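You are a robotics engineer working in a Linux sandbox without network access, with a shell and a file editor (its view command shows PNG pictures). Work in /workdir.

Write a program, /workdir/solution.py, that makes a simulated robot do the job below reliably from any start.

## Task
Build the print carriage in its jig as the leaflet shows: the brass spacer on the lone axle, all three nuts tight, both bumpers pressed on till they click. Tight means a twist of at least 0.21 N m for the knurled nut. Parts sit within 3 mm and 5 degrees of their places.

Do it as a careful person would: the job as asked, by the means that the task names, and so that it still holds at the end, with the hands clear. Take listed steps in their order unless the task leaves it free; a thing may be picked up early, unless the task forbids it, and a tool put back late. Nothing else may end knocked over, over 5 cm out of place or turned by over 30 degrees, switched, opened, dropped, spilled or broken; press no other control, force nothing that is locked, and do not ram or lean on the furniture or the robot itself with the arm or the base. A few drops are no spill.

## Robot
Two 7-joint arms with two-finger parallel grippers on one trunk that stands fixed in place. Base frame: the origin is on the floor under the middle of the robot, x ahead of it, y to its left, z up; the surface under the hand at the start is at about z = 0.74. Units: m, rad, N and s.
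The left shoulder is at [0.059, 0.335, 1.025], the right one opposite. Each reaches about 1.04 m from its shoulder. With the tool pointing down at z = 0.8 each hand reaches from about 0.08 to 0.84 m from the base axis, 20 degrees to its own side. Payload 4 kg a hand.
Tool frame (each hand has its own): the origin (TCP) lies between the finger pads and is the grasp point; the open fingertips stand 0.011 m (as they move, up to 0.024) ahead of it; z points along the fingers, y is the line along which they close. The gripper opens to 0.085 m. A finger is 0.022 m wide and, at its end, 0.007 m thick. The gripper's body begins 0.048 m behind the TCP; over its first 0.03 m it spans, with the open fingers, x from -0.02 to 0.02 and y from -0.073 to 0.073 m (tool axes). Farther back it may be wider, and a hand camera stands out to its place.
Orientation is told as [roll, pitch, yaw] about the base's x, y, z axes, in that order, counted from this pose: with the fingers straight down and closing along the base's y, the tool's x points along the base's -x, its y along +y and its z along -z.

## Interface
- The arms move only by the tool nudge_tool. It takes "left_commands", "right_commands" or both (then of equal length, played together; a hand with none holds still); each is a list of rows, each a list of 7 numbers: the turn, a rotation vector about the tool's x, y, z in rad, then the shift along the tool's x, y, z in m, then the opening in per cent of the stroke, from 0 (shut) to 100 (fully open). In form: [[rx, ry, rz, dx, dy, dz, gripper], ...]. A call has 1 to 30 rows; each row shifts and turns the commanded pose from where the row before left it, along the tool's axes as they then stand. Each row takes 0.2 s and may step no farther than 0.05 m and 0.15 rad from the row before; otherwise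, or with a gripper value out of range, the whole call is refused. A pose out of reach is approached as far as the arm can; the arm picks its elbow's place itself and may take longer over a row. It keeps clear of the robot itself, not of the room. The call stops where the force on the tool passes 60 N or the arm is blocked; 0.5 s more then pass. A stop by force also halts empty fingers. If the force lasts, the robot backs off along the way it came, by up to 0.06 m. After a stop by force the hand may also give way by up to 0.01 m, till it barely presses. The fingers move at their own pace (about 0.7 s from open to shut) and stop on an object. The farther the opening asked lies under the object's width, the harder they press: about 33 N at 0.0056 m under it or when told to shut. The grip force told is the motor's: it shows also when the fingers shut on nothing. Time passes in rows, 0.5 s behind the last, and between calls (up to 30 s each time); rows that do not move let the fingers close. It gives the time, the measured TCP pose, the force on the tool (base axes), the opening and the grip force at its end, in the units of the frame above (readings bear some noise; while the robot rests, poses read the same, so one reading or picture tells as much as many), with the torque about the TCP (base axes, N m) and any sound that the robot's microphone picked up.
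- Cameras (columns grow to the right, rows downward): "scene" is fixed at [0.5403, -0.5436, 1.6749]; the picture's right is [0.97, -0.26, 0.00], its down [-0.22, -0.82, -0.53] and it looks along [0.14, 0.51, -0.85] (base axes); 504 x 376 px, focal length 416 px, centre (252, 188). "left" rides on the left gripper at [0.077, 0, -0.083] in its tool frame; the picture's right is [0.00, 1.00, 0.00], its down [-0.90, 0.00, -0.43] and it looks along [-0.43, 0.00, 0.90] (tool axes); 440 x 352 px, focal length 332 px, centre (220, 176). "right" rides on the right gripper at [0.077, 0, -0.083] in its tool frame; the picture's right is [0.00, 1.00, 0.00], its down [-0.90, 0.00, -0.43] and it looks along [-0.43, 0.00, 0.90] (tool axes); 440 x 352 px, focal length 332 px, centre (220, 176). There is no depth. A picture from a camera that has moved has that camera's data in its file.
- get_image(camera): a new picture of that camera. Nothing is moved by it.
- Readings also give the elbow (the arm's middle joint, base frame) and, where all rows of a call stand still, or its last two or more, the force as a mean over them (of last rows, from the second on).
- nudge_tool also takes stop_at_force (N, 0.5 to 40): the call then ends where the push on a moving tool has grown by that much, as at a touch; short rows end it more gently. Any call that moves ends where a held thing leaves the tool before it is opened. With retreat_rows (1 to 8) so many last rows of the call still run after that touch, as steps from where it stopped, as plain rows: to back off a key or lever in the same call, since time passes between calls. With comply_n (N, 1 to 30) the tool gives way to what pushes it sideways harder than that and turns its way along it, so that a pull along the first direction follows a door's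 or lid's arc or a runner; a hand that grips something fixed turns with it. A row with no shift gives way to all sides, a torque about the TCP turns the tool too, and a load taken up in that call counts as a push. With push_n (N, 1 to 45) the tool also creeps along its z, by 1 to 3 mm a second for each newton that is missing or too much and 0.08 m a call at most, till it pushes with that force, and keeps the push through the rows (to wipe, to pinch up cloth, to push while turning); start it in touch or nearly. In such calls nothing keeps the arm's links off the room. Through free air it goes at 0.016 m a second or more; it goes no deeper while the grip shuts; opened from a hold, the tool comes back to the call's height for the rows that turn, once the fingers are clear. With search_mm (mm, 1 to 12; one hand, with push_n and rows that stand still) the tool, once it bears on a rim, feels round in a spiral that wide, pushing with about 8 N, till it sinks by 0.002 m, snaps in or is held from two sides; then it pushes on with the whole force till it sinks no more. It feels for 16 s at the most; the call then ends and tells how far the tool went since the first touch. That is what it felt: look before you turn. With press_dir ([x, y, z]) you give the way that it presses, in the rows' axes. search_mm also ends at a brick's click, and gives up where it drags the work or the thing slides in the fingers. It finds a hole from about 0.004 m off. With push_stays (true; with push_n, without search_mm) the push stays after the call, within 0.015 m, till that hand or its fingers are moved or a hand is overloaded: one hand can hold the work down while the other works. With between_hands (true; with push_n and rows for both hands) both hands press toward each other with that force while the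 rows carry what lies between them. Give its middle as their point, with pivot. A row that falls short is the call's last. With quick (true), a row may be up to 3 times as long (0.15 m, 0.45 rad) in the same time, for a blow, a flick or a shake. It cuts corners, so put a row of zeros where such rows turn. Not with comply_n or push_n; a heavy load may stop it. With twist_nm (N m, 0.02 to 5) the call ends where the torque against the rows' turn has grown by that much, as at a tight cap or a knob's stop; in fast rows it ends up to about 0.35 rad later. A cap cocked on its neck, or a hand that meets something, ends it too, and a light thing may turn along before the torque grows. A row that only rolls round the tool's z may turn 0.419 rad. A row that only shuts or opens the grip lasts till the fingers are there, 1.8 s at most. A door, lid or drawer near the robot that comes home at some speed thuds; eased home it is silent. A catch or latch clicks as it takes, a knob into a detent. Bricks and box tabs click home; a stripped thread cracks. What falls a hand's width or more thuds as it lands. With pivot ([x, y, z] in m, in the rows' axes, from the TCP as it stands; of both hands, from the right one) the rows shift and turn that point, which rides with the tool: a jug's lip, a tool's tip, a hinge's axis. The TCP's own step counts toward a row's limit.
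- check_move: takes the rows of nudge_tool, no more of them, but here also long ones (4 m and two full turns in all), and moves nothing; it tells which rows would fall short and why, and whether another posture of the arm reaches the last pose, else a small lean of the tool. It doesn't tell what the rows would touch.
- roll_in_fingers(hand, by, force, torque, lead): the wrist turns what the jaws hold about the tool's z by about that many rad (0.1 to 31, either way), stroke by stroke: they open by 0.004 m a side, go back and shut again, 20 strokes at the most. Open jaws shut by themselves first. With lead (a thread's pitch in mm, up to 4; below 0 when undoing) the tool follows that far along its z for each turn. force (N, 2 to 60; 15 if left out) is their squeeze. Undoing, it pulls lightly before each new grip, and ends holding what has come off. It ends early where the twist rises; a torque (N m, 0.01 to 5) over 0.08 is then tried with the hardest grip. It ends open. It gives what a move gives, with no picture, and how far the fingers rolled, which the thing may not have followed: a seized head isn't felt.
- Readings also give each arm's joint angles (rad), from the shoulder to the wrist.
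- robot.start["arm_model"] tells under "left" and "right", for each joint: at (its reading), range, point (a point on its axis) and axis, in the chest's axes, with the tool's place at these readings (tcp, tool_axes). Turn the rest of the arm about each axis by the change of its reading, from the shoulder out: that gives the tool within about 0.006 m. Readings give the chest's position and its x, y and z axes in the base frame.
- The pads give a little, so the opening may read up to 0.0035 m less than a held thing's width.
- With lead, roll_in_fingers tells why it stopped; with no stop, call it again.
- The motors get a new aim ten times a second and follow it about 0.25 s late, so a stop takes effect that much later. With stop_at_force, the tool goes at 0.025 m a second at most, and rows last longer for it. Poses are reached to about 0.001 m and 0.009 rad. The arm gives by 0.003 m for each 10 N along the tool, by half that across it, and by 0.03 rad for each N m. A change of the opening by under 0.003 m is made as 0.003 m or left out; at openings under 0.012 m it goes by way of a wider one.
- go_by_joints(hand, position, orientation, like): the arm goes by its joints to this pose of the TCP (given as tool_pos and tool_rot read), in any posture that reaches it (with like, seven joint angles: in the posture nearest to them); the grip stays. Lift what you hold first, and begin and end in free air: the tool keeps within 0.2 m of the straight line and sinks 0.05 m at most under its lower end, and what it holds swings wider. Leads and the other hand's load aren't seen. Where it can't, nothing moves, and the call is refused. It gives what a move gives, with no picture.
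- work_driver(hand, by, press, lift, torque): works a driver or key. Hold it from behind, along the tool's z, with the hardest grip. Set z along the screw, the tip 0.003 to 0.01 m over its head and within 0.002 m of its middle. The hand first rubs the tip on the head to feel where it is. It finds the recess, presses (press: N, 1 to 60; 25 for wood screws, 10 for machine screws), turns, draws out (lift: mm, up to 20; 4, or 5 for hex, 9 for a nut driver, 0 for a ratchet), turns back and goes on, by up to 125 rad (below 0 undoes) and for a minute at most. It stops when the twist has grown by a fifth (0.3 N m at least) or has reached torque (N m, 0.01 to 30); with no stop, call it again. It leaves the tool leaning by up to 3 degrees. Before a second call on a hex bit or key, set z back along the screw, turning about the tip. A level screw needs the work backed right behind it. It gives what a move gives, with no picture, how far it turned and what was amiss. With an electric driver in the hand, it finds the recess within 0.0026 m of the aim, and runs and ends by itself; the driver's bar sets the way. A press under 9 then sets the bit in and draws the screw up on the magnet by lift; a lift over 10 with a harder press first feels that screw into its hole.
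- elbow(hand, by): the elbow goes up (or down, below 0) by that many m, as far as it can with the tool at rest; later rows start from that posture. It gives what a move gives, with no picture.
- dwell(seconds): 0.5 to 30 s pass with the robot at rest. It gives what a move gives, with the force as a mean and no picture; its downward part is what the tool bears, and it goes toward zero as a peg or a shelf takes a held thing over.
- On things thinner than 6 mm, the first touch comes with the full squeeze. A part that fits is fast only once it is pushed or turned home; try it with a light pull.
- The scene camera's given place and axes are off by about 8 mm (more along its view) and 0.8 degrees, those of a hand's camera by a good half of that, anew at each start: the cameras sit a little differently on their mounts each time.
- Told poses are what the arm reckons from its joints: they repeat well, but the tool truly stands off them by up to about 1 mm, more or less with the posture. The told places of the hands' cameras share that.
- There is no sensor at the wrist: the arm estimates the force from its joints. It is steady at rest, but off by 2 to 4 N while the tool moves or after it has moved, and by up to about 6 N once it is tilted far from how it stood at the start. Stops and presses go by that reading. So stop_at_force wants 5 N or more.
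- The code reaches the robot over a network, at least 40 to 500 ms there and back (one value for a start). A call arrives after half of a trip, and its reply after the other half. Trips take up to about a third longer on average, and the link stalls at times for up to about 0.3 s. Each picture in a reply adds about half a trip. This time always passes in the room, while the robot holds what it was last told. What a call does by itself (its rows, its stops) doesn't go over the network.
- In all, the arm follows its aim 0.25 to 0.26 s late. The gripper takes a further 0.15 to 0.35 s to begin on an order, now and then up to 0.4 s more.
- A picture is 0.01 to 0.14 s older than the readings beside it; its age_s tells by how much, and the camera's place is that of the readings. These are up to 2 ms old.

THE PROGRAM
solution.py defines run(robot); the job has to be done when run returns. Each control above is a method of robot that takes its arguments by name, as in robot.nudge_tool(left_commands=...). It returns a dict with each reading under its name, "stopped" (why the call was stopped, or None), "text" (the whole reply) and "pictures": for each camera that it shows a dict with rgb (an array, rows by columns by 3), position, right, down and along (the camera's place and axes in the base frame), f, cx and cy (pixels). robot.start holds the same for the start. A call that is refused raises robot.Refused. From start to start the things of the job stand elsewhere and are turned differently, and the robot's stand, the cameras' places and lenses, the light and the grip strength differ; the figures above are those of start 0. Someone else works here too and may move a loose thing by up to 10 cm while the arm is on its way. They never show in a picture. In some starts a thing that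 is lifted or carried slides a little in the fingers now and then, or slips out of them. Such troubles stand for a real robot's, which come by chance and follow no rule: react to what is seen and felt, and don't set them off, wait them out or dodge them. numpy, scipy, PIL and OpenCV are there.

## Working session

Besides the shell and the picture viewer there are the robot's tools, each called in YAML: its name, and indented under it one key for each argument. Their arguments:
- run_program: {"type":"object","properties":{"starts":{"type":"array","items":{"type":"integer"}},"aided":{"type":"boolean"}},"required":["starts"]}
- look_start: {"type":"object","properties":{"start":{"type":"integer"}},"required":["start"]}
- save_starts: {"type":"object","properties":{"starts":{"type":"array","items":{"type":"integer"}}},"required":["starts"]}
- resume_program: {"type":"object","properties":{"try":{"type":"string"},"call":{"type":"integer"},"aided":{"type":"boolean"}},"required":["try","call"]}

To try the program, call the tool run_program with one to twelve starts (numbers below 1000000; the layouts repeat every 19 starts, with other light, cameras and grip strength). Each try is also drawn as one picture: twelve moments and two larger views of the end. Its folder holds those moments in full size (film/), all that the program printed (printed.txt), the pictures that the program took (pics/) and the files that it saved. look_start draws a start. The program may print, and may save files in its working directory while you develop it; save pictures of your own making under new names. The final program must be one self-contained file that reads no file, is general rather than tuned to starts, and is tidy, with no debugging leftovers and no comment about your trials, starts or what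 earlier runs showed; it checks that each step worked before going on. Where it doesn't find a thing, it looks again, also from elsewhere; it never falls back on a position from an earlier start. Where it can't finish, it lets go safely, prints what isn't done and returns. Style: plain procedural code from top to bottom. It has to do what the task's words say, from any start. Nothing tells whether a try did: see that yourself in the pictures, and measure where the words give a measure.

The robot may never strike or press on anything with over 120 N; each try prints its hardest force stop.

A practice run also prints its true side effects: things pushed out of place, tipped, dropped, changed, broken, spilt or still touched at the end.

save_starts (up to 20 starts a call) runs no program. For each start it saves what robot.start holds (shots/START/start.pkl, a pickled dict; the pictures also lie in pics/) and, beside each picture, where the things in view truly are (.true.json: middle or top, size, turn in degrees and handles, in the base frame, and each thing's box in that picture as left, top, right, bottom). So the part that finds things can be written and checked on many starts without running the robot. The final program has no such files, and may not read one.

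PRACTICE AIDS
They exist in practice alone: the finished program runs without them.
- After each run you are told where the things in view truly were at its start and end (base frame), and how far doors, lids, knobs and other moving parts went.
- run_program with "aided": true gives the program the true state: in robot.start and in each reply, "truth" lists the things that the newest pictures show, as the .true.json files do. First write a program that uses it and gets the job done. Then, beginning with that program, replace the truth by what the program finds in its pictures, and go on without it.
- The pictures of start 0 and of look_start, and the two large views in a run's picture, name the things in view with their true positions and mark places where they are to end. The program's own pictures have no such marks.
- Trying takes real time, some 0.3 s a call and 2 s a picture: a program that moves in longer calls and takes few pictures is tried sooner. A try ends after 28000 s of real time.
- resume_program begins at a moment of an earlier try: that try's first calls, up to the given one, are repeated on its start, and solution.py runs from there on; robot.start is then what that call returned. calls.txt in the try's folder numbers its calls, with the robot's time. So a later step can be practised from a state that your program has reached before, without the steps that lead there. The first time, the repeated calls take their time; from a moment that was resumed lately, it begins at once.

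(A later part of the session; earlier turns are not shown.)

```bash
cd /workdir; wc -l src/*.py; ls runs | tail -20
```

```text
   82 src/a_head.py
  362 src/b_vision.py
  126 src/bb_fallen.py
  152 src/c_motion.py
  114 src/d_looking.py
  184 src/e_plan.py
  335 src/f_job.py
 1355 total
014_start14
014_start2
015_start22
015_start25
016_start22
016_start25
016_start26
016_start31
017_start11
017_start38
017_start39
017_start4
017_start40
017_start41
017_start42
017_start43
017_start44
017_start45
017_start46
017_start47
```

```bash
cd /workdir; cat src/a_head.py src/b_vision.py
```

```text
"""Build the print carriage in its jig: spacers, wheels, bumpers, yoke, nuts.

A pose of a hand is [x, y, z, roll, pitch, yaw], as the robot reads it. A pose
of a thing is [x, y, z, yaw], with z at its underside. Things are found and
measured with the hand cameras, which are first calibrated on the carriage plate.
One arm works at a time, while the other is parked.
"""
from types import SimpleNamespace

import cv2
import numpy as np
from scipy import ndimage
from scipy.optimize import least_squares, linear_sum_assignment, minimize
from scipy.spatial import cKDTree
from scipy.spatial.transform import Rotation

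TABLE = 0.74
TABLE_COLOUR = np.array([160.0, 132.0, 92.0])

# The robot.
SIDE = {"left": 1, "right": -1}
SHOULDER = {hand: np.array([0.06, 0.33 * side, 1.0247]) for hand, side in SIDE.items()}
WRIST_TO_TCP = 0.3095
REACH = (0.26, 0.724)           # from the shoulder to the wrist
TWIST_RANGE = (0.2, 5.2)        # of the yaw, outward from the arm's heading
FINGERS_DOWN = np.diag([-1.0, 1.0, -1.0])
CAMERA_PLACE = np.array([0.077, 0.0, -0.083])
CAMERA_AXES = np.array([[0.0, -0.903, -0.4296], [1.0, 0.0, 0.0], [0.0, -0.4296, 0.903]])
STROKE = 0.085
PARK_JOINTS = [-0.6, 0.15, -0.4, 1.95, 0.1, 1.05, 2.2]
TIPPING = np.array([0.63, 0.63 - np.pi / 2])     # two leans, a quarter turn apart, that clear the table
STILL = [0.0] * 6
MAP_CELL = 0.004

# The plate in its own frame: z from its top face, x away from the lone axle.
PLATE_TOP = 0.764
PLATE_HALF = (0.0617, 0.0996)
JIG_HALF = (0.082, 0.132)
JIG_BASE = -0.014
AXLES = [(-0.036, 0.0), (0.034, 0.058), (0.034, -0.058)]
PEGS = [(-0.036, 0.078), (-0.036, -0.078)]
SCREWS = [(-0.050, 0.040), (-0.050, -0.040), (0.0451, 0.018), (0.0451, -0.018)]
AXLE_TOP = 0.051
PEG_TOP = 0.0107

# The parts: width in the fingers, height, how far over the underside the fingertips stay.
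WIDTH = {"brass spacer": 0.023, "round spacer": 0.021, "wheel": 0.044,
         "bumper": 0.023, "yoke": 0.028, "nut": 0.028}
HEIGHT = {"brass spacer": 0.012, "round spacer": 0.012, "wheel": 0.015,
          "bumper": 0.020, "yoke": 0.010, "nut": 0.018}
WAIST = {kind: 0.013 if kind == "nut" else height / 2 for kind, height in HEIGHT.items()}
TIP_GAP = {"brass spacer": 0.002, "round spacer": 0.002, "wheel": 0.002,
           "bumper": 0.005, "yoke": 0.002, "nut": 0.005}
COLOUR_RING = {"brass spacer": ("yellow", 7, 11), "round spacer": ("steel", 7, 10), "wheel": ("grey", 16, 20),
               "bumper": ("orange", 0, 9), "yoke": ("yellow", 0, 12), "nut": ("steel", 6, 13)}      # radii in mm
LEAST_TRUST = {"brass spacer": 0.5, "round spacer": 0.7, "wheel": 0.4, "bumper": 0.85, "yoke": 0.0, "nut": 0.82}
HEXAGON = [(0.0133 * np.cos(angle), 0.0133 * np.sin(angle)) for angle in np.radians(range(30, 360, 60))]
YOKE_CORNERS = [(0.048, -0.074), (0.048, 0.074), (0.020, 0.074), (0.020, 0.014),
                (-0.052, 0.014), (-0.052, -0.014), (0.020, -0.014), (0.020, -0.074)]

# The round parts as convex pieces, and the marks on their ends, each told by heights and radii.
PROFILE = {"brass spacer": [[(0.0005, 0.0133), (0.0115, 0.0133)]], "round spacer": [[(0, 0.0105), (0.012, 0.0105)]],
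           "wheel": [[(0.001, 0.022), (0.014, 0.022)]], "bumper": [[(0, 0.0115), (0.016, 0.0115), (0.02, 0.008)]],
           "nut": [[(0, 0.0078), (0.008, 0.0078)], [(0.008, 0.014), (0.018, 0.014)]]}
END_MARKS = {"brass spacer": [(0, 0.0065), (0.012, 0.0065)], "round spacer": [(0, 0.007), (0.012, 0.007)],
             "wheel": [(0, 0.014), (0.015, 0.014)], "bumper": [(0, 0.005)], "yoke": [],
             "nut": [(0, 0.005), (0.018, 0.004)]}

# The leaflet's steps: the part, and its seats on the plate.
STEPS = [("brass spacer", [(*AXLES[0], 0.0)]),
         ("round spacer", [(*axle, 0.0) for axle in AXLES[1:]]),
         ("wheel", [(*axle, 0.012) for axle in AXLES]),
         ("bumper", [(*peg, 0.0) for peg in PEGS]),
         ("yoke", [(0.0, 0.0, 0.031)]),
         ("nut", [(*axle, 0.041) for axle in AXLES])]

# Layers of a picture in which edges are measured, and the eyes that an edge shows to.
# An edge in the layer HUE may rise or fall: a grey part stands before a warm or a blue ground.
STEEL, YELLOW, ORANGE, BLUE, HUE = range(5)
ANY_SIDE, FROM_BEHIND, FROM_FRONT = 0, 1, -1


# ---------------------------------------------------------------- geometry

def turned(points, yaw):
    """Points or vectors (x, y, z) turned about the vertical."""
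    return np.asarray(points) @ Rotation.from_euler("z", yaw).as_matrix().T


def placed(points, pose):
    """Points of a thing's own frame in the base frame."""
    return turned(points, pose[3]) + pose[:3]


def relative(points, pose):
    """Points of the base frame in a thing's own frame."""
    return turned(np.asarray(points) - pose[:3], -pose[3])


def wrapped(angle, period=2 * np.pi):
    return (angle + period / 2) % period - period / 2


def raised(pose, height):
    return pose + height * np.eye(len(pose))[2]


def at_height(eye, points, z):
    """Where the rays from an eye through the points pass a height."""
    return eye + (points - eye) * (z - eye[2]) / (points[..., 2:] - eye[2])


def box_distance(points, half_x, half_y):
    return np.linalg.norm(np.maximum(abs(points[..., :2]) - [half_x, half_y], 0), axis=-1)


# ---------------------------------------------------------------- outlines
# An outline has one row for each edge point: the point, the direction in which
# its layer falls off, the layer, and the side from which the edge is seen.

def ring(centre, z, radius, falls, layer, side=ANY_SIDE, count=28):
    angle = np.arange(count) * 2 * np.pi / count
    outward = np.c_[np.cos(angle), np.sin(angle), np.zeros(count)]
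    return np.c_[np.r_[centre, z] + radius * outward, falls * outward, np.tile([layer, side], (count, 1))]


def polygon(corners, z, layer, side):
    rows = []
    for a, b in zip(np.array(corners), np.roll(corners, -1, axis=0)):
        length = np.linalg.norm(b - a)
        along = (b - a) / length
        for share in np.linspace(0.0025, length - 0.0025, max(5, int(length / 0.005))):
            rows.append([*(a + share * along), z, along[1], -along[0], 0, layer, side])
    return np.array(rows)


def outline(kind):
    middle = (0.0, 0.0)
    if kind == "plate":
        x, y = PLATE_HALF
        return np.vstack([polygon([(x, -y), (x, y), (-x, y), (-x, -y)], -0.001, BLUE, FROM_BEHIND),
                          *[ring(screw, 0.0007, 0.004, -1, BLUE, count=16) for screw in SCREWS],
                          *[ring(axle, AXLE_TOP, 0.003, 1, STEEL, count=16) for axle in AXLES],
                          *[ring(peg, PEG_TOP, 0.0043, 1, STEEL, count=16) for peg in PEGS]])
    top = HEIGHT[kind]
    if kind == "yoke":
        return np.vstack([polygon(YOKE_CORNERS, top, YELLOW, FROM_BEHIND),
                          polygon(YOKE_CORNERS, 0.0005, YELLOW, FROM_FRONT),
                          *[ring(axle, top, 0.0045, -1, YELLOW, FROM_BEHIND) for axle in AXLES]])
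    if kind == "bumper":
        return np.vstack([ring(middle, 0.0165, 0.011, 1, ORANGE, FROM_BEHIND, 48),
                          ring(middle, 0.0, 0.0113, 1, ORANGE, FROM_FRONT, 48)])
    if kind == "brass spacer":
        return np.vstack([ring(middle, top, 0.0067, -1, YELLOW), ring(middle, top, 0.0116, 1, YELLOW, FROM_BEHIND)])
    if kind == "wheel":
        return np.vstack([ring(middle, top, 0.0097, -1, ORANGE), ring(middle, top, 0.0119, 1, ORANGE),
                          ring(middle, top, 0.0073, -1, STEEL), ring(middle, top, 0.0142, 1, STEEL),
                          ring(middle, top - 0.002, 0.0218, 1, HUE, FROM_BEHIND, 48),
                          ring(middle, 0.002, 0.0218, 1, HUE, FROM_FRONT)])
    if kind == "round spacer":
        return np.vstack([ring(middle, top, 0.0071, -1, STEEL), ring(middle, top, 0.0102, 1, STEEL, FROM_FRONT),
                          ring(middle, top, 0.0104, 1, HUE, FROM_BEHIND, 48)])
    return np.vstack([ring(middle, top, 0.004, -1, STEEL), ring(middle, top - 0.001, 0.0135, 1, HUE, FROM_BEHIND, 48)])


# ---------------------------------------------------------------- pictures

def tint(rgb):
    """How much warmer and redder than the table the pixels are, and how bright against it."""
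    level = np.log((np.maximum(rgb, 0) + 6) / (TABLE_COLOUR + 6))
    return level[..., 0] - level[..., 2], level[..., 0] - level[..., 1], np.exp(level[..., 1])


def table_colour(pictures, guess):
    """The table's colour in these pictures, found from a guess at it."""
    pixels = np.vstack([cv2.blur(picture["rgb"], (5, 5))[::4, ::4].reshape(-1, 3) for picture in pictures])
    for tolerance in (0.15, 0.12, 0.1):
        warmth, redness, brightness = tint(pixels * (TABLE_COLOUR / guess))
        alike = (abs(warmth) < tolerance) & (abs(redness) < tolerance) & (brightness > 0.45)
        if alike.mean() > 0.08:
            guess = np.median(pixels[alike], axis=0)
    return guess


def make_view(picture, colour, mount, opening=STROKE):
    """A picture balanced on the table's colour, with its edge layers and its camera."""
    rgb = (picture["rgb"] * (TABLE_COLOUR / table_colour([picture], colour))).astype(np.float32)
    rgb = cv2.GaussianBlur(rgb, (0, 0), 0.7)
    red, green, blue = rgb.transpose(2, 0, 1)
    axes = Rotation.from_matrix(np.array([picture["right"], picture["down"], picture["along"]]).T).as_matrix()
    tool_axes = axes @ CAMERA_AXES.T
    layers = np.stack([rgb.min(axis=2), 0.9 * green - 1.3 * blue, red - green, blue - red, blue - red])
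    view = SimpleNamespace(rgb=rgb, layers=layers,
                           focus=picture["f"], centre=np.array([picture["cx"], picture["cy"]]) - 0.5,
                           told_eye=np.array(picture["position"]), told_axes=axes, opening=opening,
                           tool_axes=tool_axes, tcp=picture["position"] - tool_axes @ CAMERA_PLACE)
    return mounted(view, mount)


def mounted(view, mount):
    """The view with its camera shifted and turned on the mount."""
    eye = view.told_eye + view.told_axes @ mount[:3]
    axes = view.told_axes @ Rotation.from_rotvec(mount[3:]).as_matrix()
    return SimpleNamespace(**{**vars(view), "eye": eye, "axes": axes})


def project(view, points):
    seen = (points - view.eye) @ view.axes
    return view.centre + view.focus * seen[..., :2] / np.maximum(seen[..., 2:], 1e-3)


def tip_lead(opening):
    """How far the fingertips stand ahead of the TCP."""
    return np.interp(opening, [0.021, 0.030, 0.044, 0.051, 0.070, STROKE], [0.024, 0.0236, 0.022, 0.0206, 0.016, 0.0107])


def in_sight(view, points):
    """Whether the points are inside the picture and not behind a finger."""
    pixel = project(view, points)
    seen = ((pixel > 1) & (pixel < np.array(view.rgb.shape[1::-1]) - 2)).all(axis=-1)
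    eye = (view.eye - view.tcp) @ view.tool_axes
    ray = (points - view.eye) @ view.tool_axes
    for x in (0.013, 0.004, -0.004, -0.013):
        share = (x - eye[0]) / np.minimum(ray[..., 0], -1e-6)
        y, z = eye[1] + share * ray[..., 1], eye[2] + share * ray[..., 2]
        seen &= (share > 1) | (abs(y) < view.opening / 2 - 0.002) | (z > tip_lead(view.opening) + 0.002)
    return seen


def grid(centre, half, cell):
    """A square of level points round a centre, with rows along x and columns along y."""
    steps = np.arange(-half, half + cell / 2, cell)
    return np.stack(np.meshgrid(steps, steps, [0.0], indexing="ij"), axis=-1)[:, :, 0] + centre


def colour_masks(rgb):
    warmth, redness, brightness = tint(rgb)
    return {"table": (abs(warmth) < 0.2) & (brightness > 0.4),
            "steel": (warmth < -0.24) & (warmth > -0.9) & (brightness > 0.45),
            "grey": (warmth < -0.15) & (warmth > -0.9),
            "yellow": (warmth > 0.3) & (redness < 0.35),
            "orange": (warmth > 0.4) & (redness >= 0.35),
            "blue": warmth < -1.1,
            "dim": rgb.max(axis=-1) < 85,
            "dark": brightness < 0.28}


def colours(view, points):
    """Masks over a grid of points: what is in sight there, and what it looks like."""
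    rgb = cv2.remap(view.rgb, project(view, points).astype(np.float32), None, cv2.INTER_LINEAR)
    seen = in_sight(view, points)
    return {"seen": seen, **{name: mask & seen for name, mask in colour_masks(rgb).items()}}


def colour_share(view, pose, z, radius, colour):
    """How much of a circle round a thing's axis has this colour."""
    return colours(view, placed(ring((0, 0), z, radius, 0, 0)[None, :, :3], pose))[colour].mean()


# ---------------------------------------------------------------- measuring

def sample(view, pixels, layer):
    layer = np.broadcast_to(layer, pixels.shape[:-1])
    return ndimage.map_coordinates(view.layers, [layer, pixels[..., 1], pixels[..., 0]], order=1, mode="nearest")


def contrast(view, before, after, layer):
    fall = sample(view, before, layer) - sample(view, after, layer)
    return np.where(layer == HUE, abs(fall), fall)


def facing(view, edges, pose):
    """The rows of an outline that this view can show."""
    points, falls = placed(edges[:, :3], pose), turned(edges[:, 3:6], pose[3])
    shown = edges[:, 7] * np.sum((points - view.eye) * falls, axis=1) >= 0
    return edges[shown & in_sight(view, points)]


def best_shift(view, edges, pose, shifts):
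    """Of the given shifts of a pose, the one that lays the outline best on the picture."""
    points = placed(edges[:, :3], pose) + shifts[:, None]
    step = 0.0012 * turned(edges[:, 3:6], pose[3])
    fall = contrast(view, project(view, points - step), project(view, points + step), edges[:, 6])
    return shifts[np.clip(fall, -20, 45).sum(axis=1).argmax()]


def measure_edges(view, edges, pose, span):
    """The edge points that show within a span of the outline: own place, pixel and normal."""
    points, falls = placed(edges[:, :3], pose), turned(edges[:, 3:6], pose[3])
    track = project(view, points[:, None] + np.linspace(-span, span, 25)[:, None] * falls[:, None])
    along = project(view, points + 1e-4 * np.cross([0, 0, 1], falls)) - project(view, points)
    normal = along[:, ::-1] * [1, -1] / np.linalg.norm(along, axis=1, keepdims=True)
    normal *= np.sign(np.sum(normal * (track[:, -1] - track[:, 0]), axis=1))[:, None]
    fall = contrast(view, track - normal[:, None], track + normal[:, None], edges[:, 6:7])
    row, peak = np.arange(len(edges)), fall.argmax(axis=1)
    near = np.linalg.norm(track - track[row, peak][:, None], axis=2) < 2.5
    weight = np.maximum(fall - 0.6 * fall[row, peak][:, None], 0) * near + 1e-9
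    pixel = (weight[..., None] * track).sum(axis=1) / weight.sum(axis=1)[:, None]
    found = (fall[row, peak] > 9) & (peak > 0) & (peak < 24)
    return edges[found, :3], pixel[found], normal[found]


def misfit(view, measured, pose):
    points, pixel, normal = measured
    return np.sum((project(view, placed(points, pose)) - pixel) * normal, axis=1)


def solve(errors, start):
    return least_squares(errors, start, loss="cauchy", f_scale=0.5, x_scale=0.001, max_nfev=25).x


def locate(view, kind, guess, within, doubt=(0.01, 0.01, 1e-5, 0.1)):
    """A thing's pose near a guess, and the share of its outline that bears it out."""
    edges = facing(view, outline(kind), guess)
    if len(edges) < 16:
        return np.array(guess), 0.0
    pose = guess + np.r_[best_shift(view, edges, guess, grid(0.0, within, 0.001).reshape(-1, 3)), 0]
    for span in (0.004 if kind == "yoke" else 0.002, 0.002, 0.0015):
        measured = measure_edges(view, edges, pose, span)
        start = pose
        pose = solve(lambda new: np.r_[misfit(view, measured, new), 0.3 * (new - start) / doubt], start)
    return pose, np.sum(abs(misfit(view, measured, pose)) < 1.0) / len(edges)


def calibrate(views, plate):
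    """The camera's mount and the plate's pose, from several views of the plate."""
    shifts = np.vstack([grid([0, 0, z], 0.02, 0.002).reshape(-1, 3) for z in (-0.01, -0.005, 0, 0.005, 0.01)])
    measures = []
    for view in views:
        edges = facing(view, outline("plate"), plate)
        pose = plate + np.r_[best_shift(view, edges[edges[:, 6] == BLUE], plate, shifts), 0]
        pose, _ = locate(view, "plate", pose, 0.002, (0.01, 0.01, 0.01, 0.1))
        measures.append(measure_edges(view, facing(view, outline("plate"), pose), pose, 0.002))

    def errors(values):
        misfits = [misfit(mounted(view, values[:6]), measured, plate + np.insert(values[6:], 2, 0))
                   for view, measured in zip(views, measures)]
        return np.r_[np.concatenate(misfits), values[3:6] * 300]

    values = least_squares(errors, np.zeros(9), loss="soft_l1", x_scale=0.001).x
    for span in (0.002, 0.0015):
        pose = plate + np.insert(values[6:], 2, 0)
        edges = [facing(mounted(view, values[:6]), outline("plate"), pose) for view in views]
        measures = [measure_edges(mounted(view, values[:6]), rows, pose, span) for view, rows in zip(views, edges)]
        values = solve(errors, values)
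    share = np.sum(abs(errors(values)) < 1.0) / sum(map(len, edges))
    return values[:6], plate + np.insert(values[6:], 2, 0), share


# ---------------------------------------------------------------- finding

def ground_grid(view, z, half, cell):
    """A grid of points at a height, round the place that the camera looks at."""
    return grid(at_height(view.eye, view.eye + view.axes[:, 2], z), half, cell)


def spot_plate(view):
    """The plate's pose if the whole of it shows, else None. The screws tell its ends apart."""
    points = ground_grid(view, PLATE_TOP, 0.5, 0.002)
    blue = ndimage.binary_opening(colours(view, points)["blue"], iterations=2)
    labels, count = ndimage.label(blue)
    for label in range(1, count + 1):
        cells = (points[labels == label][:, :2] * 1000).astype(np.float32)
        (x, y), sides, angle = cv2.minAreaRect(cells)
        if np.allclose(sorted(sides), 2000 * np.array(PLATE_HALF), atol=14) and 4 * len(cells) > 0.7 * np.prod(sides):
            yaw = np.radians(angle) + (0 if sides[0] < sides[1] else np.pi / 2)
            fits = [locate(view, "plate", np.array([x / 1000, y / 1000, PLATE_TOP, wrapped(yaw + turn)]),
                           0.008, (0.01, 0.01, 0.01, 0.1)) for turn in (0, np.pi)]
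            return max(fits, key=lambda fit: fit[1])[0] * [1, 1, 0, 1] + [0, 0, PLATE_TOP, 0]
    return None


def ring_mean(mask, inner, outer):
    radius = np.hypot(*np.mgrid[-outer:outer + 1, -outer:outer + 1])
    kernel = ((radius >= inner) & (radius <= outer)).astype(np.float32)
    return cv2.filter2D(mask.astype(np.float32), -1, kernel / kernel.sum(), borderType=cv2.BORDER_CONSTANT)


def spot_round_parts(view, points, masks):
    """Guesses at the round parts: a ring of the part's colour with bare table round it."""
    for kind, clear in (("brass spacer", 17), ("round spacer", 13), ("wheel", 26), ("bumper", 17), ("nut", 18)):
        colour, inner, outer = COLOUR_RING[kind]
        own, bare = ring_mean(masks[colour], inner, outer), ring_mean(masks["table"], clear, clear + 4)
        score = cv2.GaussianBlur(own + 0.3 * bare, (0, 0), 2.5)
        peaks = (own > 0.6) & (bare > 0.45) & (score == cv2.dilate(score, np.ones((13, 13), np.uint8)))
        for point in points[peaks]:
            x, y, _ = at_height(view.eye, point, TABLE + HEIGHT[kind] * (0.5 if kind == "bumper" else 1.0))
            yield kind, np.array([x, y, TABLE, 0.0])


def yoke_distance(points):
    """How far points of the yoke's own frame lie outside it, seen from above."""
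    return np.minimum(box_distance(points - [0.034, 0, 0], 0.014, 0.074),
                      box_distance(points - [-0.016, 0, 0], 0.036, 0.014))


def spot_yoke(view, points, masks):
    """Guesses at the yoke: a large yellow patch, and the turn that covers most of it."""
    labels, count = ndimage.label(masks["yellow"])
    areas = np.bincount(labels.ravel())
    for label in np.flatnonzero((areas > 2500) & (areas < 9000)):
        patch = at_height(view.eye, points[labels == label][::5], TABLE + 0.005)
        middle = np.r_[patch.mean(axis=0)[:2], TABLE]
        poses = [np.r_[middle - turned([0.0176, 0, 0], yaw), yaw] for yaw in np.radians(np.arange(-180, 180, 2))]
        yield "yoke", min(poses, key=lambda pose: yoke_distance(relative(patch, pose)).sum())


def hexagon_yaw(view, pose):
    """The turn of the brass spacer at which its silhouette covers the most brass."""
    brass = np.clip(view.layers[YELLOW], 0, 30) - 15
    corners = [(*corner, z) for corner in HEXAGON for z in (0.001, 0.010)]

    def cover(yaw):
        hull = cv2.convexHull((16 * project(view, placed(corners, np.r_[pose[:3], yaw]))).astype(np.int32))
        return np.sum(brass * cv2.fillConvexPoly(np.zeros(brass.shape, np.uint8), hull, 255, cv2.LINE_AA, 4))

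    return max(np.radians(np.arange(-30, 30, 3)), key=cover)


def standing_part(kind, pose, trust):
    return SimpleNamespace(kind=kind, pose=pose, trust=trust, tilt=None)


def spot_parts(view, expected):
    """The parts that stand on the table in this view, each with its kind, pose and trust."""
    points = ground_grid(view, TABLE + 0.015, 0.3, 0.001)
    masks = colours(view, points)
    fits = []
    guesses = [(*guess, LEAST_TRUST[guess[0]])
               for guess in [*spot_round_parts(view, points, masks), *spot_yoke(view, points, masks)]]
    for kind, guess, least in guesses + [(part.kind, part.pose, max(LEAST_TRUST[part.kind], 0.75)) for part in expected]:
        pose, trust = locate(view, kind, guess, 0.006)
        if kind == "brass spacer":
            pose[3] = hexagon_yaw(view, pose)
        upside_down = kind == "bumper" and colour_share(view, pose, HEIGHT[kind], 0.002, "dark") > 0.3
        if trust > least and not upside_down:
            fits.append(standing_part(kind, pose, trust))
    parts = []
    for fit in sorted(fits, key=lambda fit: -fit.trust):
        if all(np.linalg.norm((fit.pose - part.pose)[:2]) > 0.02 for part in parts):
            parts.append(fit)
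    return parts
```

```bash
cd /workdir; cat src/bb_fallen.py src/c_motion.py
```

```text
# ---------------------------------------------------------------- fallen parts

def solid(kind):
    """A part as convex pieces, each a set of points about the part's middle."""
    if kind == "yoke":
        pieces = [[(*YOKE_CORNERS[corner], z) for corner in corners for z in (0, HEIGHT[kind])]
                  for corners in ((0, 1, 2, 7), (3, 4, 5, 6))]
    else:
        pieces = [np.vstack([ring((0, 0), z, radius, 0, 0, count=6 if kind == "brass spacer" else 20)[:, :3]
                             for z, radius in piece]) for piece in PROFILE[kind]]
    return [np.array(piece) - [0, 0, HEIGHT[kind] / 2] for piece in pieces]


def block(low, high):
    return np.array([(x, y, z) for x in (low[0], high[0]) for y in (low[1], high[1]) for z in (low[2], high[2])])


def post(centre, radius, top):
    return np.vstack([ring(centre, z, radius, 0, 0)[:, :3] for z in (0, top)])


def filled(shape, pieces):
    """The share of each pixel that convex pieces cover. A piece is a set of points, as column and row."""
    canvas = np.zeros(shape[:2], np.uint8)
    for piece in pieces:
        cv2.fillConvexPoly(canvas, cv2.convexHull(np.int32(16 * piece)), 255, cv2.LINE_AA, 4)
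    return canvas / np.float32(255)


def telltale(kind, masks):
    """The mask that a part of this kind fills, however it lies. A wheel is told by its hub."""
    return masks["steel"] | masks["orange"] if kind == "wheel" else masks[COLOUR_RING[kind][0]]


def blanked(view, kind, jig, parts):
    """The view with the jig and the known parts painted out, wherever they look like a part of this kind."""
    def covered(pieces, pose):
        pixels = [project(view, placed(piece, pose)) for piece in pieces]
        return filled(view.rgb.shape, [piece for piece in pixels if abs(piece).max() < 5000]) > 0

    masks, green = colour_masks(view.rgb), view.rgb[..., 1]
    known = np.zeros(green.shape, bool)
    if kind in ("round spacer", "wheel", "nut"):
        clamps = [block((0.044, 0.08, -0.016), (0.076, 0.132, 0.004)) * [x, y, 1] for x in (-1, 1) for y in (-1, 1)]
        known = covered([*clamps, *[post(axle, 0.0075, 0.03) for axle in AXLES], *[post(peg, 0.006, PEG_TOP) for peg in PEGS],
                         *[post(axle, 0.005, AXLE_TOP) for axle in AXLES]], jig)
        base, plate = np.array(JIG_HALF) + 0.002, np.array(PLATE_HALF)
        rim = (covered([block((*-base, TABLE - PLATE_TOP), (*base, JIG_BASE))], jig)
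               & ~covered([block((*-plate, 0), (*plate, 0))], jig))
        known |= rim & (green < 1.25 * np.percentile(np.r_[green[rim & masks["steel"]], 80], 70))
    for part in parts:
        if part.kind != "yoke" or kind == "brass spacer":
            known |= covered([1.1 * piece for piece in solid(part.kind)], raised(part.pose, HEIGHT[part.kind] / 2))
    alike = telltale(kind, masks) | masks["grey"]
    return SimpleNamespace(**{**vars(view), "rgb": np.where((known & alike)[..., None], np.float32(TABLE_COLOUR / 2), view.rgb)})


def spot_patches(view, kind):
    """The places just over the table where a patch of the part's colour shows, with other colours round it."""
    points = ground_grid(view, TABLE + 0.012, 0.3, 0.001)
    masks = colours(view, points)
    own = cv2.GaussianBlur(ring_mean(telltale(kind, masks), 0, 11), (0, 0), 3)
    other = ring_mean(masks["seen"] & ~telltale(kind, masks), 24, 28)
    return points[(own > 0.35) & (other > 0.5) & (own == cv2.dilate(own, np.ones((21, 21), np.uint8)))]


def triangulate(views, kind, guess):
    """The point near a guess at which all views show the most of the part's colour."""
    size = np.ptp(np.vstack(solid(kind)))
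    best = (-np.inf, guess)
    for height in np.arange(TABLE + 0.005, PLATE_TOP + 0.065, 0.003):
        points = grid([*guess[:2], height], 1.5 * size, size / 20)
        shares = [cv2.GaussianBlur(np.float32(telltale(kind, colours(view, points))), (0, 0), 6) for view in views]
        score = np.prod(shares, axis=0) * np.exp(-np.sum(((points - guess)[..., :2] / (1.5 * size)) ** 2, axis=-1))
        best = max(best, (score.max(), points.reshape(-1, 3)[score.argmax()]), key=lambda pair: pair[0])
    return best[1]


def evidence(view, kind, points):
    """Over a grid of points: how much the picture speaks for the part's body there, and for a mark on its end."""
    masks = colours(view, points)
    body = np.select([masks[COLOUR_RING[kind][0]], masks["dim"], masks["seen"]], [1.0, -0.15, -1.0])
    if kind == "wheel":
        return body, np.where(telltale(kind, masks), 2.0, -1.0)
    return body, np.where(masks["dark"], 2.0, 0.0 if "spacer" in kind else -1.0)


def shadow(eye, pieces, points):
    """The share of each cell of a grid that convex pieces hide from an eye."""
    corner, cell = points[0, 0], points[1, 0, 0] - points[0, 0, 0]
    return filled(points.shape, [(at_height(eye, piece, corner[2]) - corner)[:, 1::-1] / cell for piece in pieces])


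def fit_fallen(views, kind, guess):
    """The middle and the axes of a part that may lie any way near a guess, and the trust in them."""
    pieces, start = solid(kind), triangulate(views, kind, guess)
    size = np.ptp(np.vstack(pieces))
    points = grid(start, 1.1 * size, size / 45)
    maps = [evidence(view, kind, points) for view in views]
    marks = [ring((0, 0), z - HEIGHT[kind] / 2, radius, 0, 0)[:, :3] for z, radius in END_MARKS[kind]]

    def unpack(values, attitude):
        return start + 0.004 * values[:3], (Rotation.from_rotvec(0.25 * values[3:]) * attitude).as_matrix()

    def agreement(middle, axes):
        gain, area = 0.0, 1.0
        for view, (for_body, for_mark) in zip(views, maps):
            body = shadow(view.eye, [piece @ axes.T + middle for piece in pieces], points)
            shown = [mark for mark in marks if mark[0, 2] * ((view.eye - middle) @ axes[:, 2] - mark[0, 2]) > 0]
            mark = shadow(view.eye, [mark @ axes.T + middle for mark in shown], points)
            gain, area = gain + np.sum((body - mark) * for_body + mark * for_mark), area + body.sum()
        return gain, area

    def improve(values, attitude, tries):
        result = minimize(lambda new: -agreement(*unpack(new, attitude))[0], values, method="Nelder-Mead",
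                          options={"initial_simplex": values + np.eye(7, 6), "maxfev": tries})
        return result.fun, result.x, attitude

    turns = np.arange(8) * np.pi / 4
    angles = [(0, turn) for turn in turns] if kind == "yoke" else [(0, 0), (np.pi, 0), *[(np.pi / 2, turn) for turn in turns]]
    fits = [improve(np.zeros(6), Rotation.from_euler("yz", pair), 120) for pair in angles]
    fits = [improve(values, attitude, 300) for _, values, attitude in sorted(fits, key=lambda fit: fit[0])[:4]]
    middle, axes = unpack(*min(fits, key=lambda fit: fit[0])[1:])
    return middle, axes, np.divide(*agreement(middle, axes))


# ---------------------------------------------------------------- the arms

def hand_axes(pose):
    return Rotation.from_euler("xyz", pose[3:]).as_matrix() @ FINGERS_DOWN


def heading(hand, point):
    """The direction in which a point lies from the shoulder."""
    x, y = point[:2] - SHOULDER[hand][:2]
    return np.arctan2(y, x)


def twist(hand, pose):
    """How far the hand is turned outward from its arm's heading."""
    middle = np.mean(TWIST_RANGE)
    return middle + wrapped(SIDE[hand] * (pose[5] - heading(hand, pose)) - middle)


def hand_at(hand, point, turn, lean=0.0):
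    """The pose of a hand at a point with this twist, and with its fingers tipped forward by the lean."""
    return np.r_[point[:3], 0.0, -lean, heading(hand, point) + SIDE[hand] * turn]


def within_reach(hand, pose):
    """The pose, shifted on the level as far as the arm's length asks."""
    arm = pose[:3] - WRIST_TO_TCP * hand_axes(pose)[:, 2] - SHOULDER[hand]
    radius = np.linalg.norm(arm[:2])
    allowed = np.clip(radius, REACH[0], np.sqrt(REACH[1] ** 2 - arm[2] ** 2))
    return pose + np.r_[arm[:2] * (allowed / radius - 1), 0, 0, 0, 0]


def reaches(hand, pose):
    return (TWIST_RANGE[0] <= twist(hand, pose) <= TWIST_RANGE[1] and SIDE[hand] * heading(hand, pose) > -0.95
            and np.allclose(within_reach(hand, pose), pose))


def measured(state, hand):
    return np.r_[state.reply[hand + "_tool_pos"], state.reply[hand + "_tool_rot"]]


def width(state, hand):
    return state.reply[hand + "_width"]


def still_held(state, hand):
    return state.held is not None and width(state, hand) > state.held.span - 0.008


def nudge(state, hand, rows, **options):
    """Play rows with the present opening. Returns why the call was stopped, if it was."""
    rows = [[*map(float, row), 100 * state.opening[hand] / STROKE] for row in rows]
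    state.reply = state.robot.nudge_tool(**{hand + "_commands": rows}, **options)
    state.clicked |= "snap" in state.reply["text"] or "click" in state.reply["text"]
    if state.reply["stopped"] or "push_n" in options:
        state.aim[hand] = measured(state, hand)
    return state.reply["stopped"]


def set_opening(state, hand, opening):
    state.opening[hand] = float(min(opening, STROKE))
    nudge(state, hand, [STILL])


def follow(state, hand, path, step=0.04, **options):
    """Go along a path of poses in even rows. Returns why the hand was stopped, if it was."""
    path = np.array([state.aim[hand], *path])
    path[:, 5] = np.unwrap(path[:, 5])
    change = abs(np.diff(path, axis=0))
    effort = np.maximum(np.linalg.norm(change[:, :3], axis=1) / step, change[:, 3:].sum(axis=1) / 0.14)
    effort = np.r_[0, np.cumsum(effort)]
    marks = np.linspace(0, effort[-1], int(effort[-1]) + 2)
    poses = np.transpose([np.interp(marks, effort, column) for column in path.T])
    rows = [np.r_[Rotation.from_matrix(hand_axes(a).T @ hand_axes(b)).as_rotvec(), (b - a)[:3] @ hand_axes(a)]
            for a, b in zip(poses, poses[1:])] + [STILL]
    for first in range(0, len(rows), 30):
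        stopped = nudge(state, hand, rows[first:first + 30], **options)
        if stopped:
            return stopped
    state.aim[hand] = path[-1]
    return None


def move(state, hand, *path, step=0.04):
    """Go along a path through free air."""
    stopped = follow(state, hand, path, step)
    if stopped:
        raise RuntimeError(f"the {hand} hand was stopped on its way: {stopped}")
    if state.held and not still_held(state, hand):
        raise RuntimeError(f"the {state.held.kind} is no longer in the fingers")
    if np.linalg.norm((measured(state, hand) - path[-1])[:3]) > 0.012:
        state.aim[hand] = measured(state, hand)
        raise RuntimeError(f"the {hand} hand fell short of its goal")


def lower(state, hand, height, step=0.002):
    """Go straight down to a height, or until something is touched. Returns whether it was."""
    goal = raised(state.aim[hand], height - state.aim[hand][2])
    return bool(follow(state, hand, [goal], step, stop_at_force=7))


def at_safe_height(state, hand, pose):
    """The pose, raised so that the hand and its load clear the loose parts and, near the jig, the axles."""
    overhang = 0.25 * abs(pose[4]) + (0.11 if state.held and state.held.kind == "yoke" else 0.025)
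    gap = box_distance(relative(pose[:3], state.jig), *PLATE_HALF) - overhang
    height = np.interp(gap, [0.01, 0.05], [PLATE_TOP + 0.102, TABLE + 0.065])
    return within_reach(hand, raised(pose, max(height - pose[2], 0)))


def rise(state, hand):
    """Go up from a touch, and take the pose as it is then measured."""
    follow(state, hand, [at_safe_height(state, hand, state.aim[hand])], 0.012)
    state.aim[hand] = measured(state, hand)


def drawn_back(state, hand, pose):
    """The pose, drawn toward the shoulder until it is no longer behind the jig, where the leaflet stands."""
    arm = pose[:2] - SHOULDER[hand][:2]
    return pose - np.r_[arm * max(pose[0] - state.jig[0] - 0.04, 0) / arm[0], 0, 0, 0, 0]


def travel(state, hand, goal):
    """Go up, over to the goal and down. The hand turns only on the near side of the jig."""
    start = state.aim[hand]
    corners = [start, drawn_back(state, hand, start), drawn_back(state, hand, goal), goal]
    corners = [np.r_[pose[:3], twist(hand, pose), -pose[4]] for pose in corners]
    points = np.vstack([np.linspace(a, b, 20) for a, b in zip(corners, corners[1:])])
    path = [at_safe_height(state, hand, hand_at(hand, point, *point[3:])) for point in points]
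    if path[0][2] > start[2] + 0.002:
        move(state, hand, path[0], step=0.02)
    move(state, hand, *path, step=0.03 if state.held else 0.045)
    if path[-1][2] > goal[2] + 0.0005:
        move(state, hand, goal, step=0.015)


def park_pose(hand):
    return hand_at(hand, np.array([0.38, 0.45 * SIDE[hand], 1.0]), 0.6)


def settle(state, hand):
    """Bring the arm by its joints into its parking posture, from which its pose is known exactly."""
    pose = park_pose(hand)
    state.reply = state.robot.go_by_joints(hand=hand, position=pose[:3].tolist(),
                                           orientation=pose[3:].tolist(), like=PARK_JOINTS)
    state.aim[hand] = pose


def park(state, hand):
    if not np.array_equal(state.aim[hand], park_pose(hand)):
        travel(state, hand, park_pose(hand))
        settle(state, hand)
```

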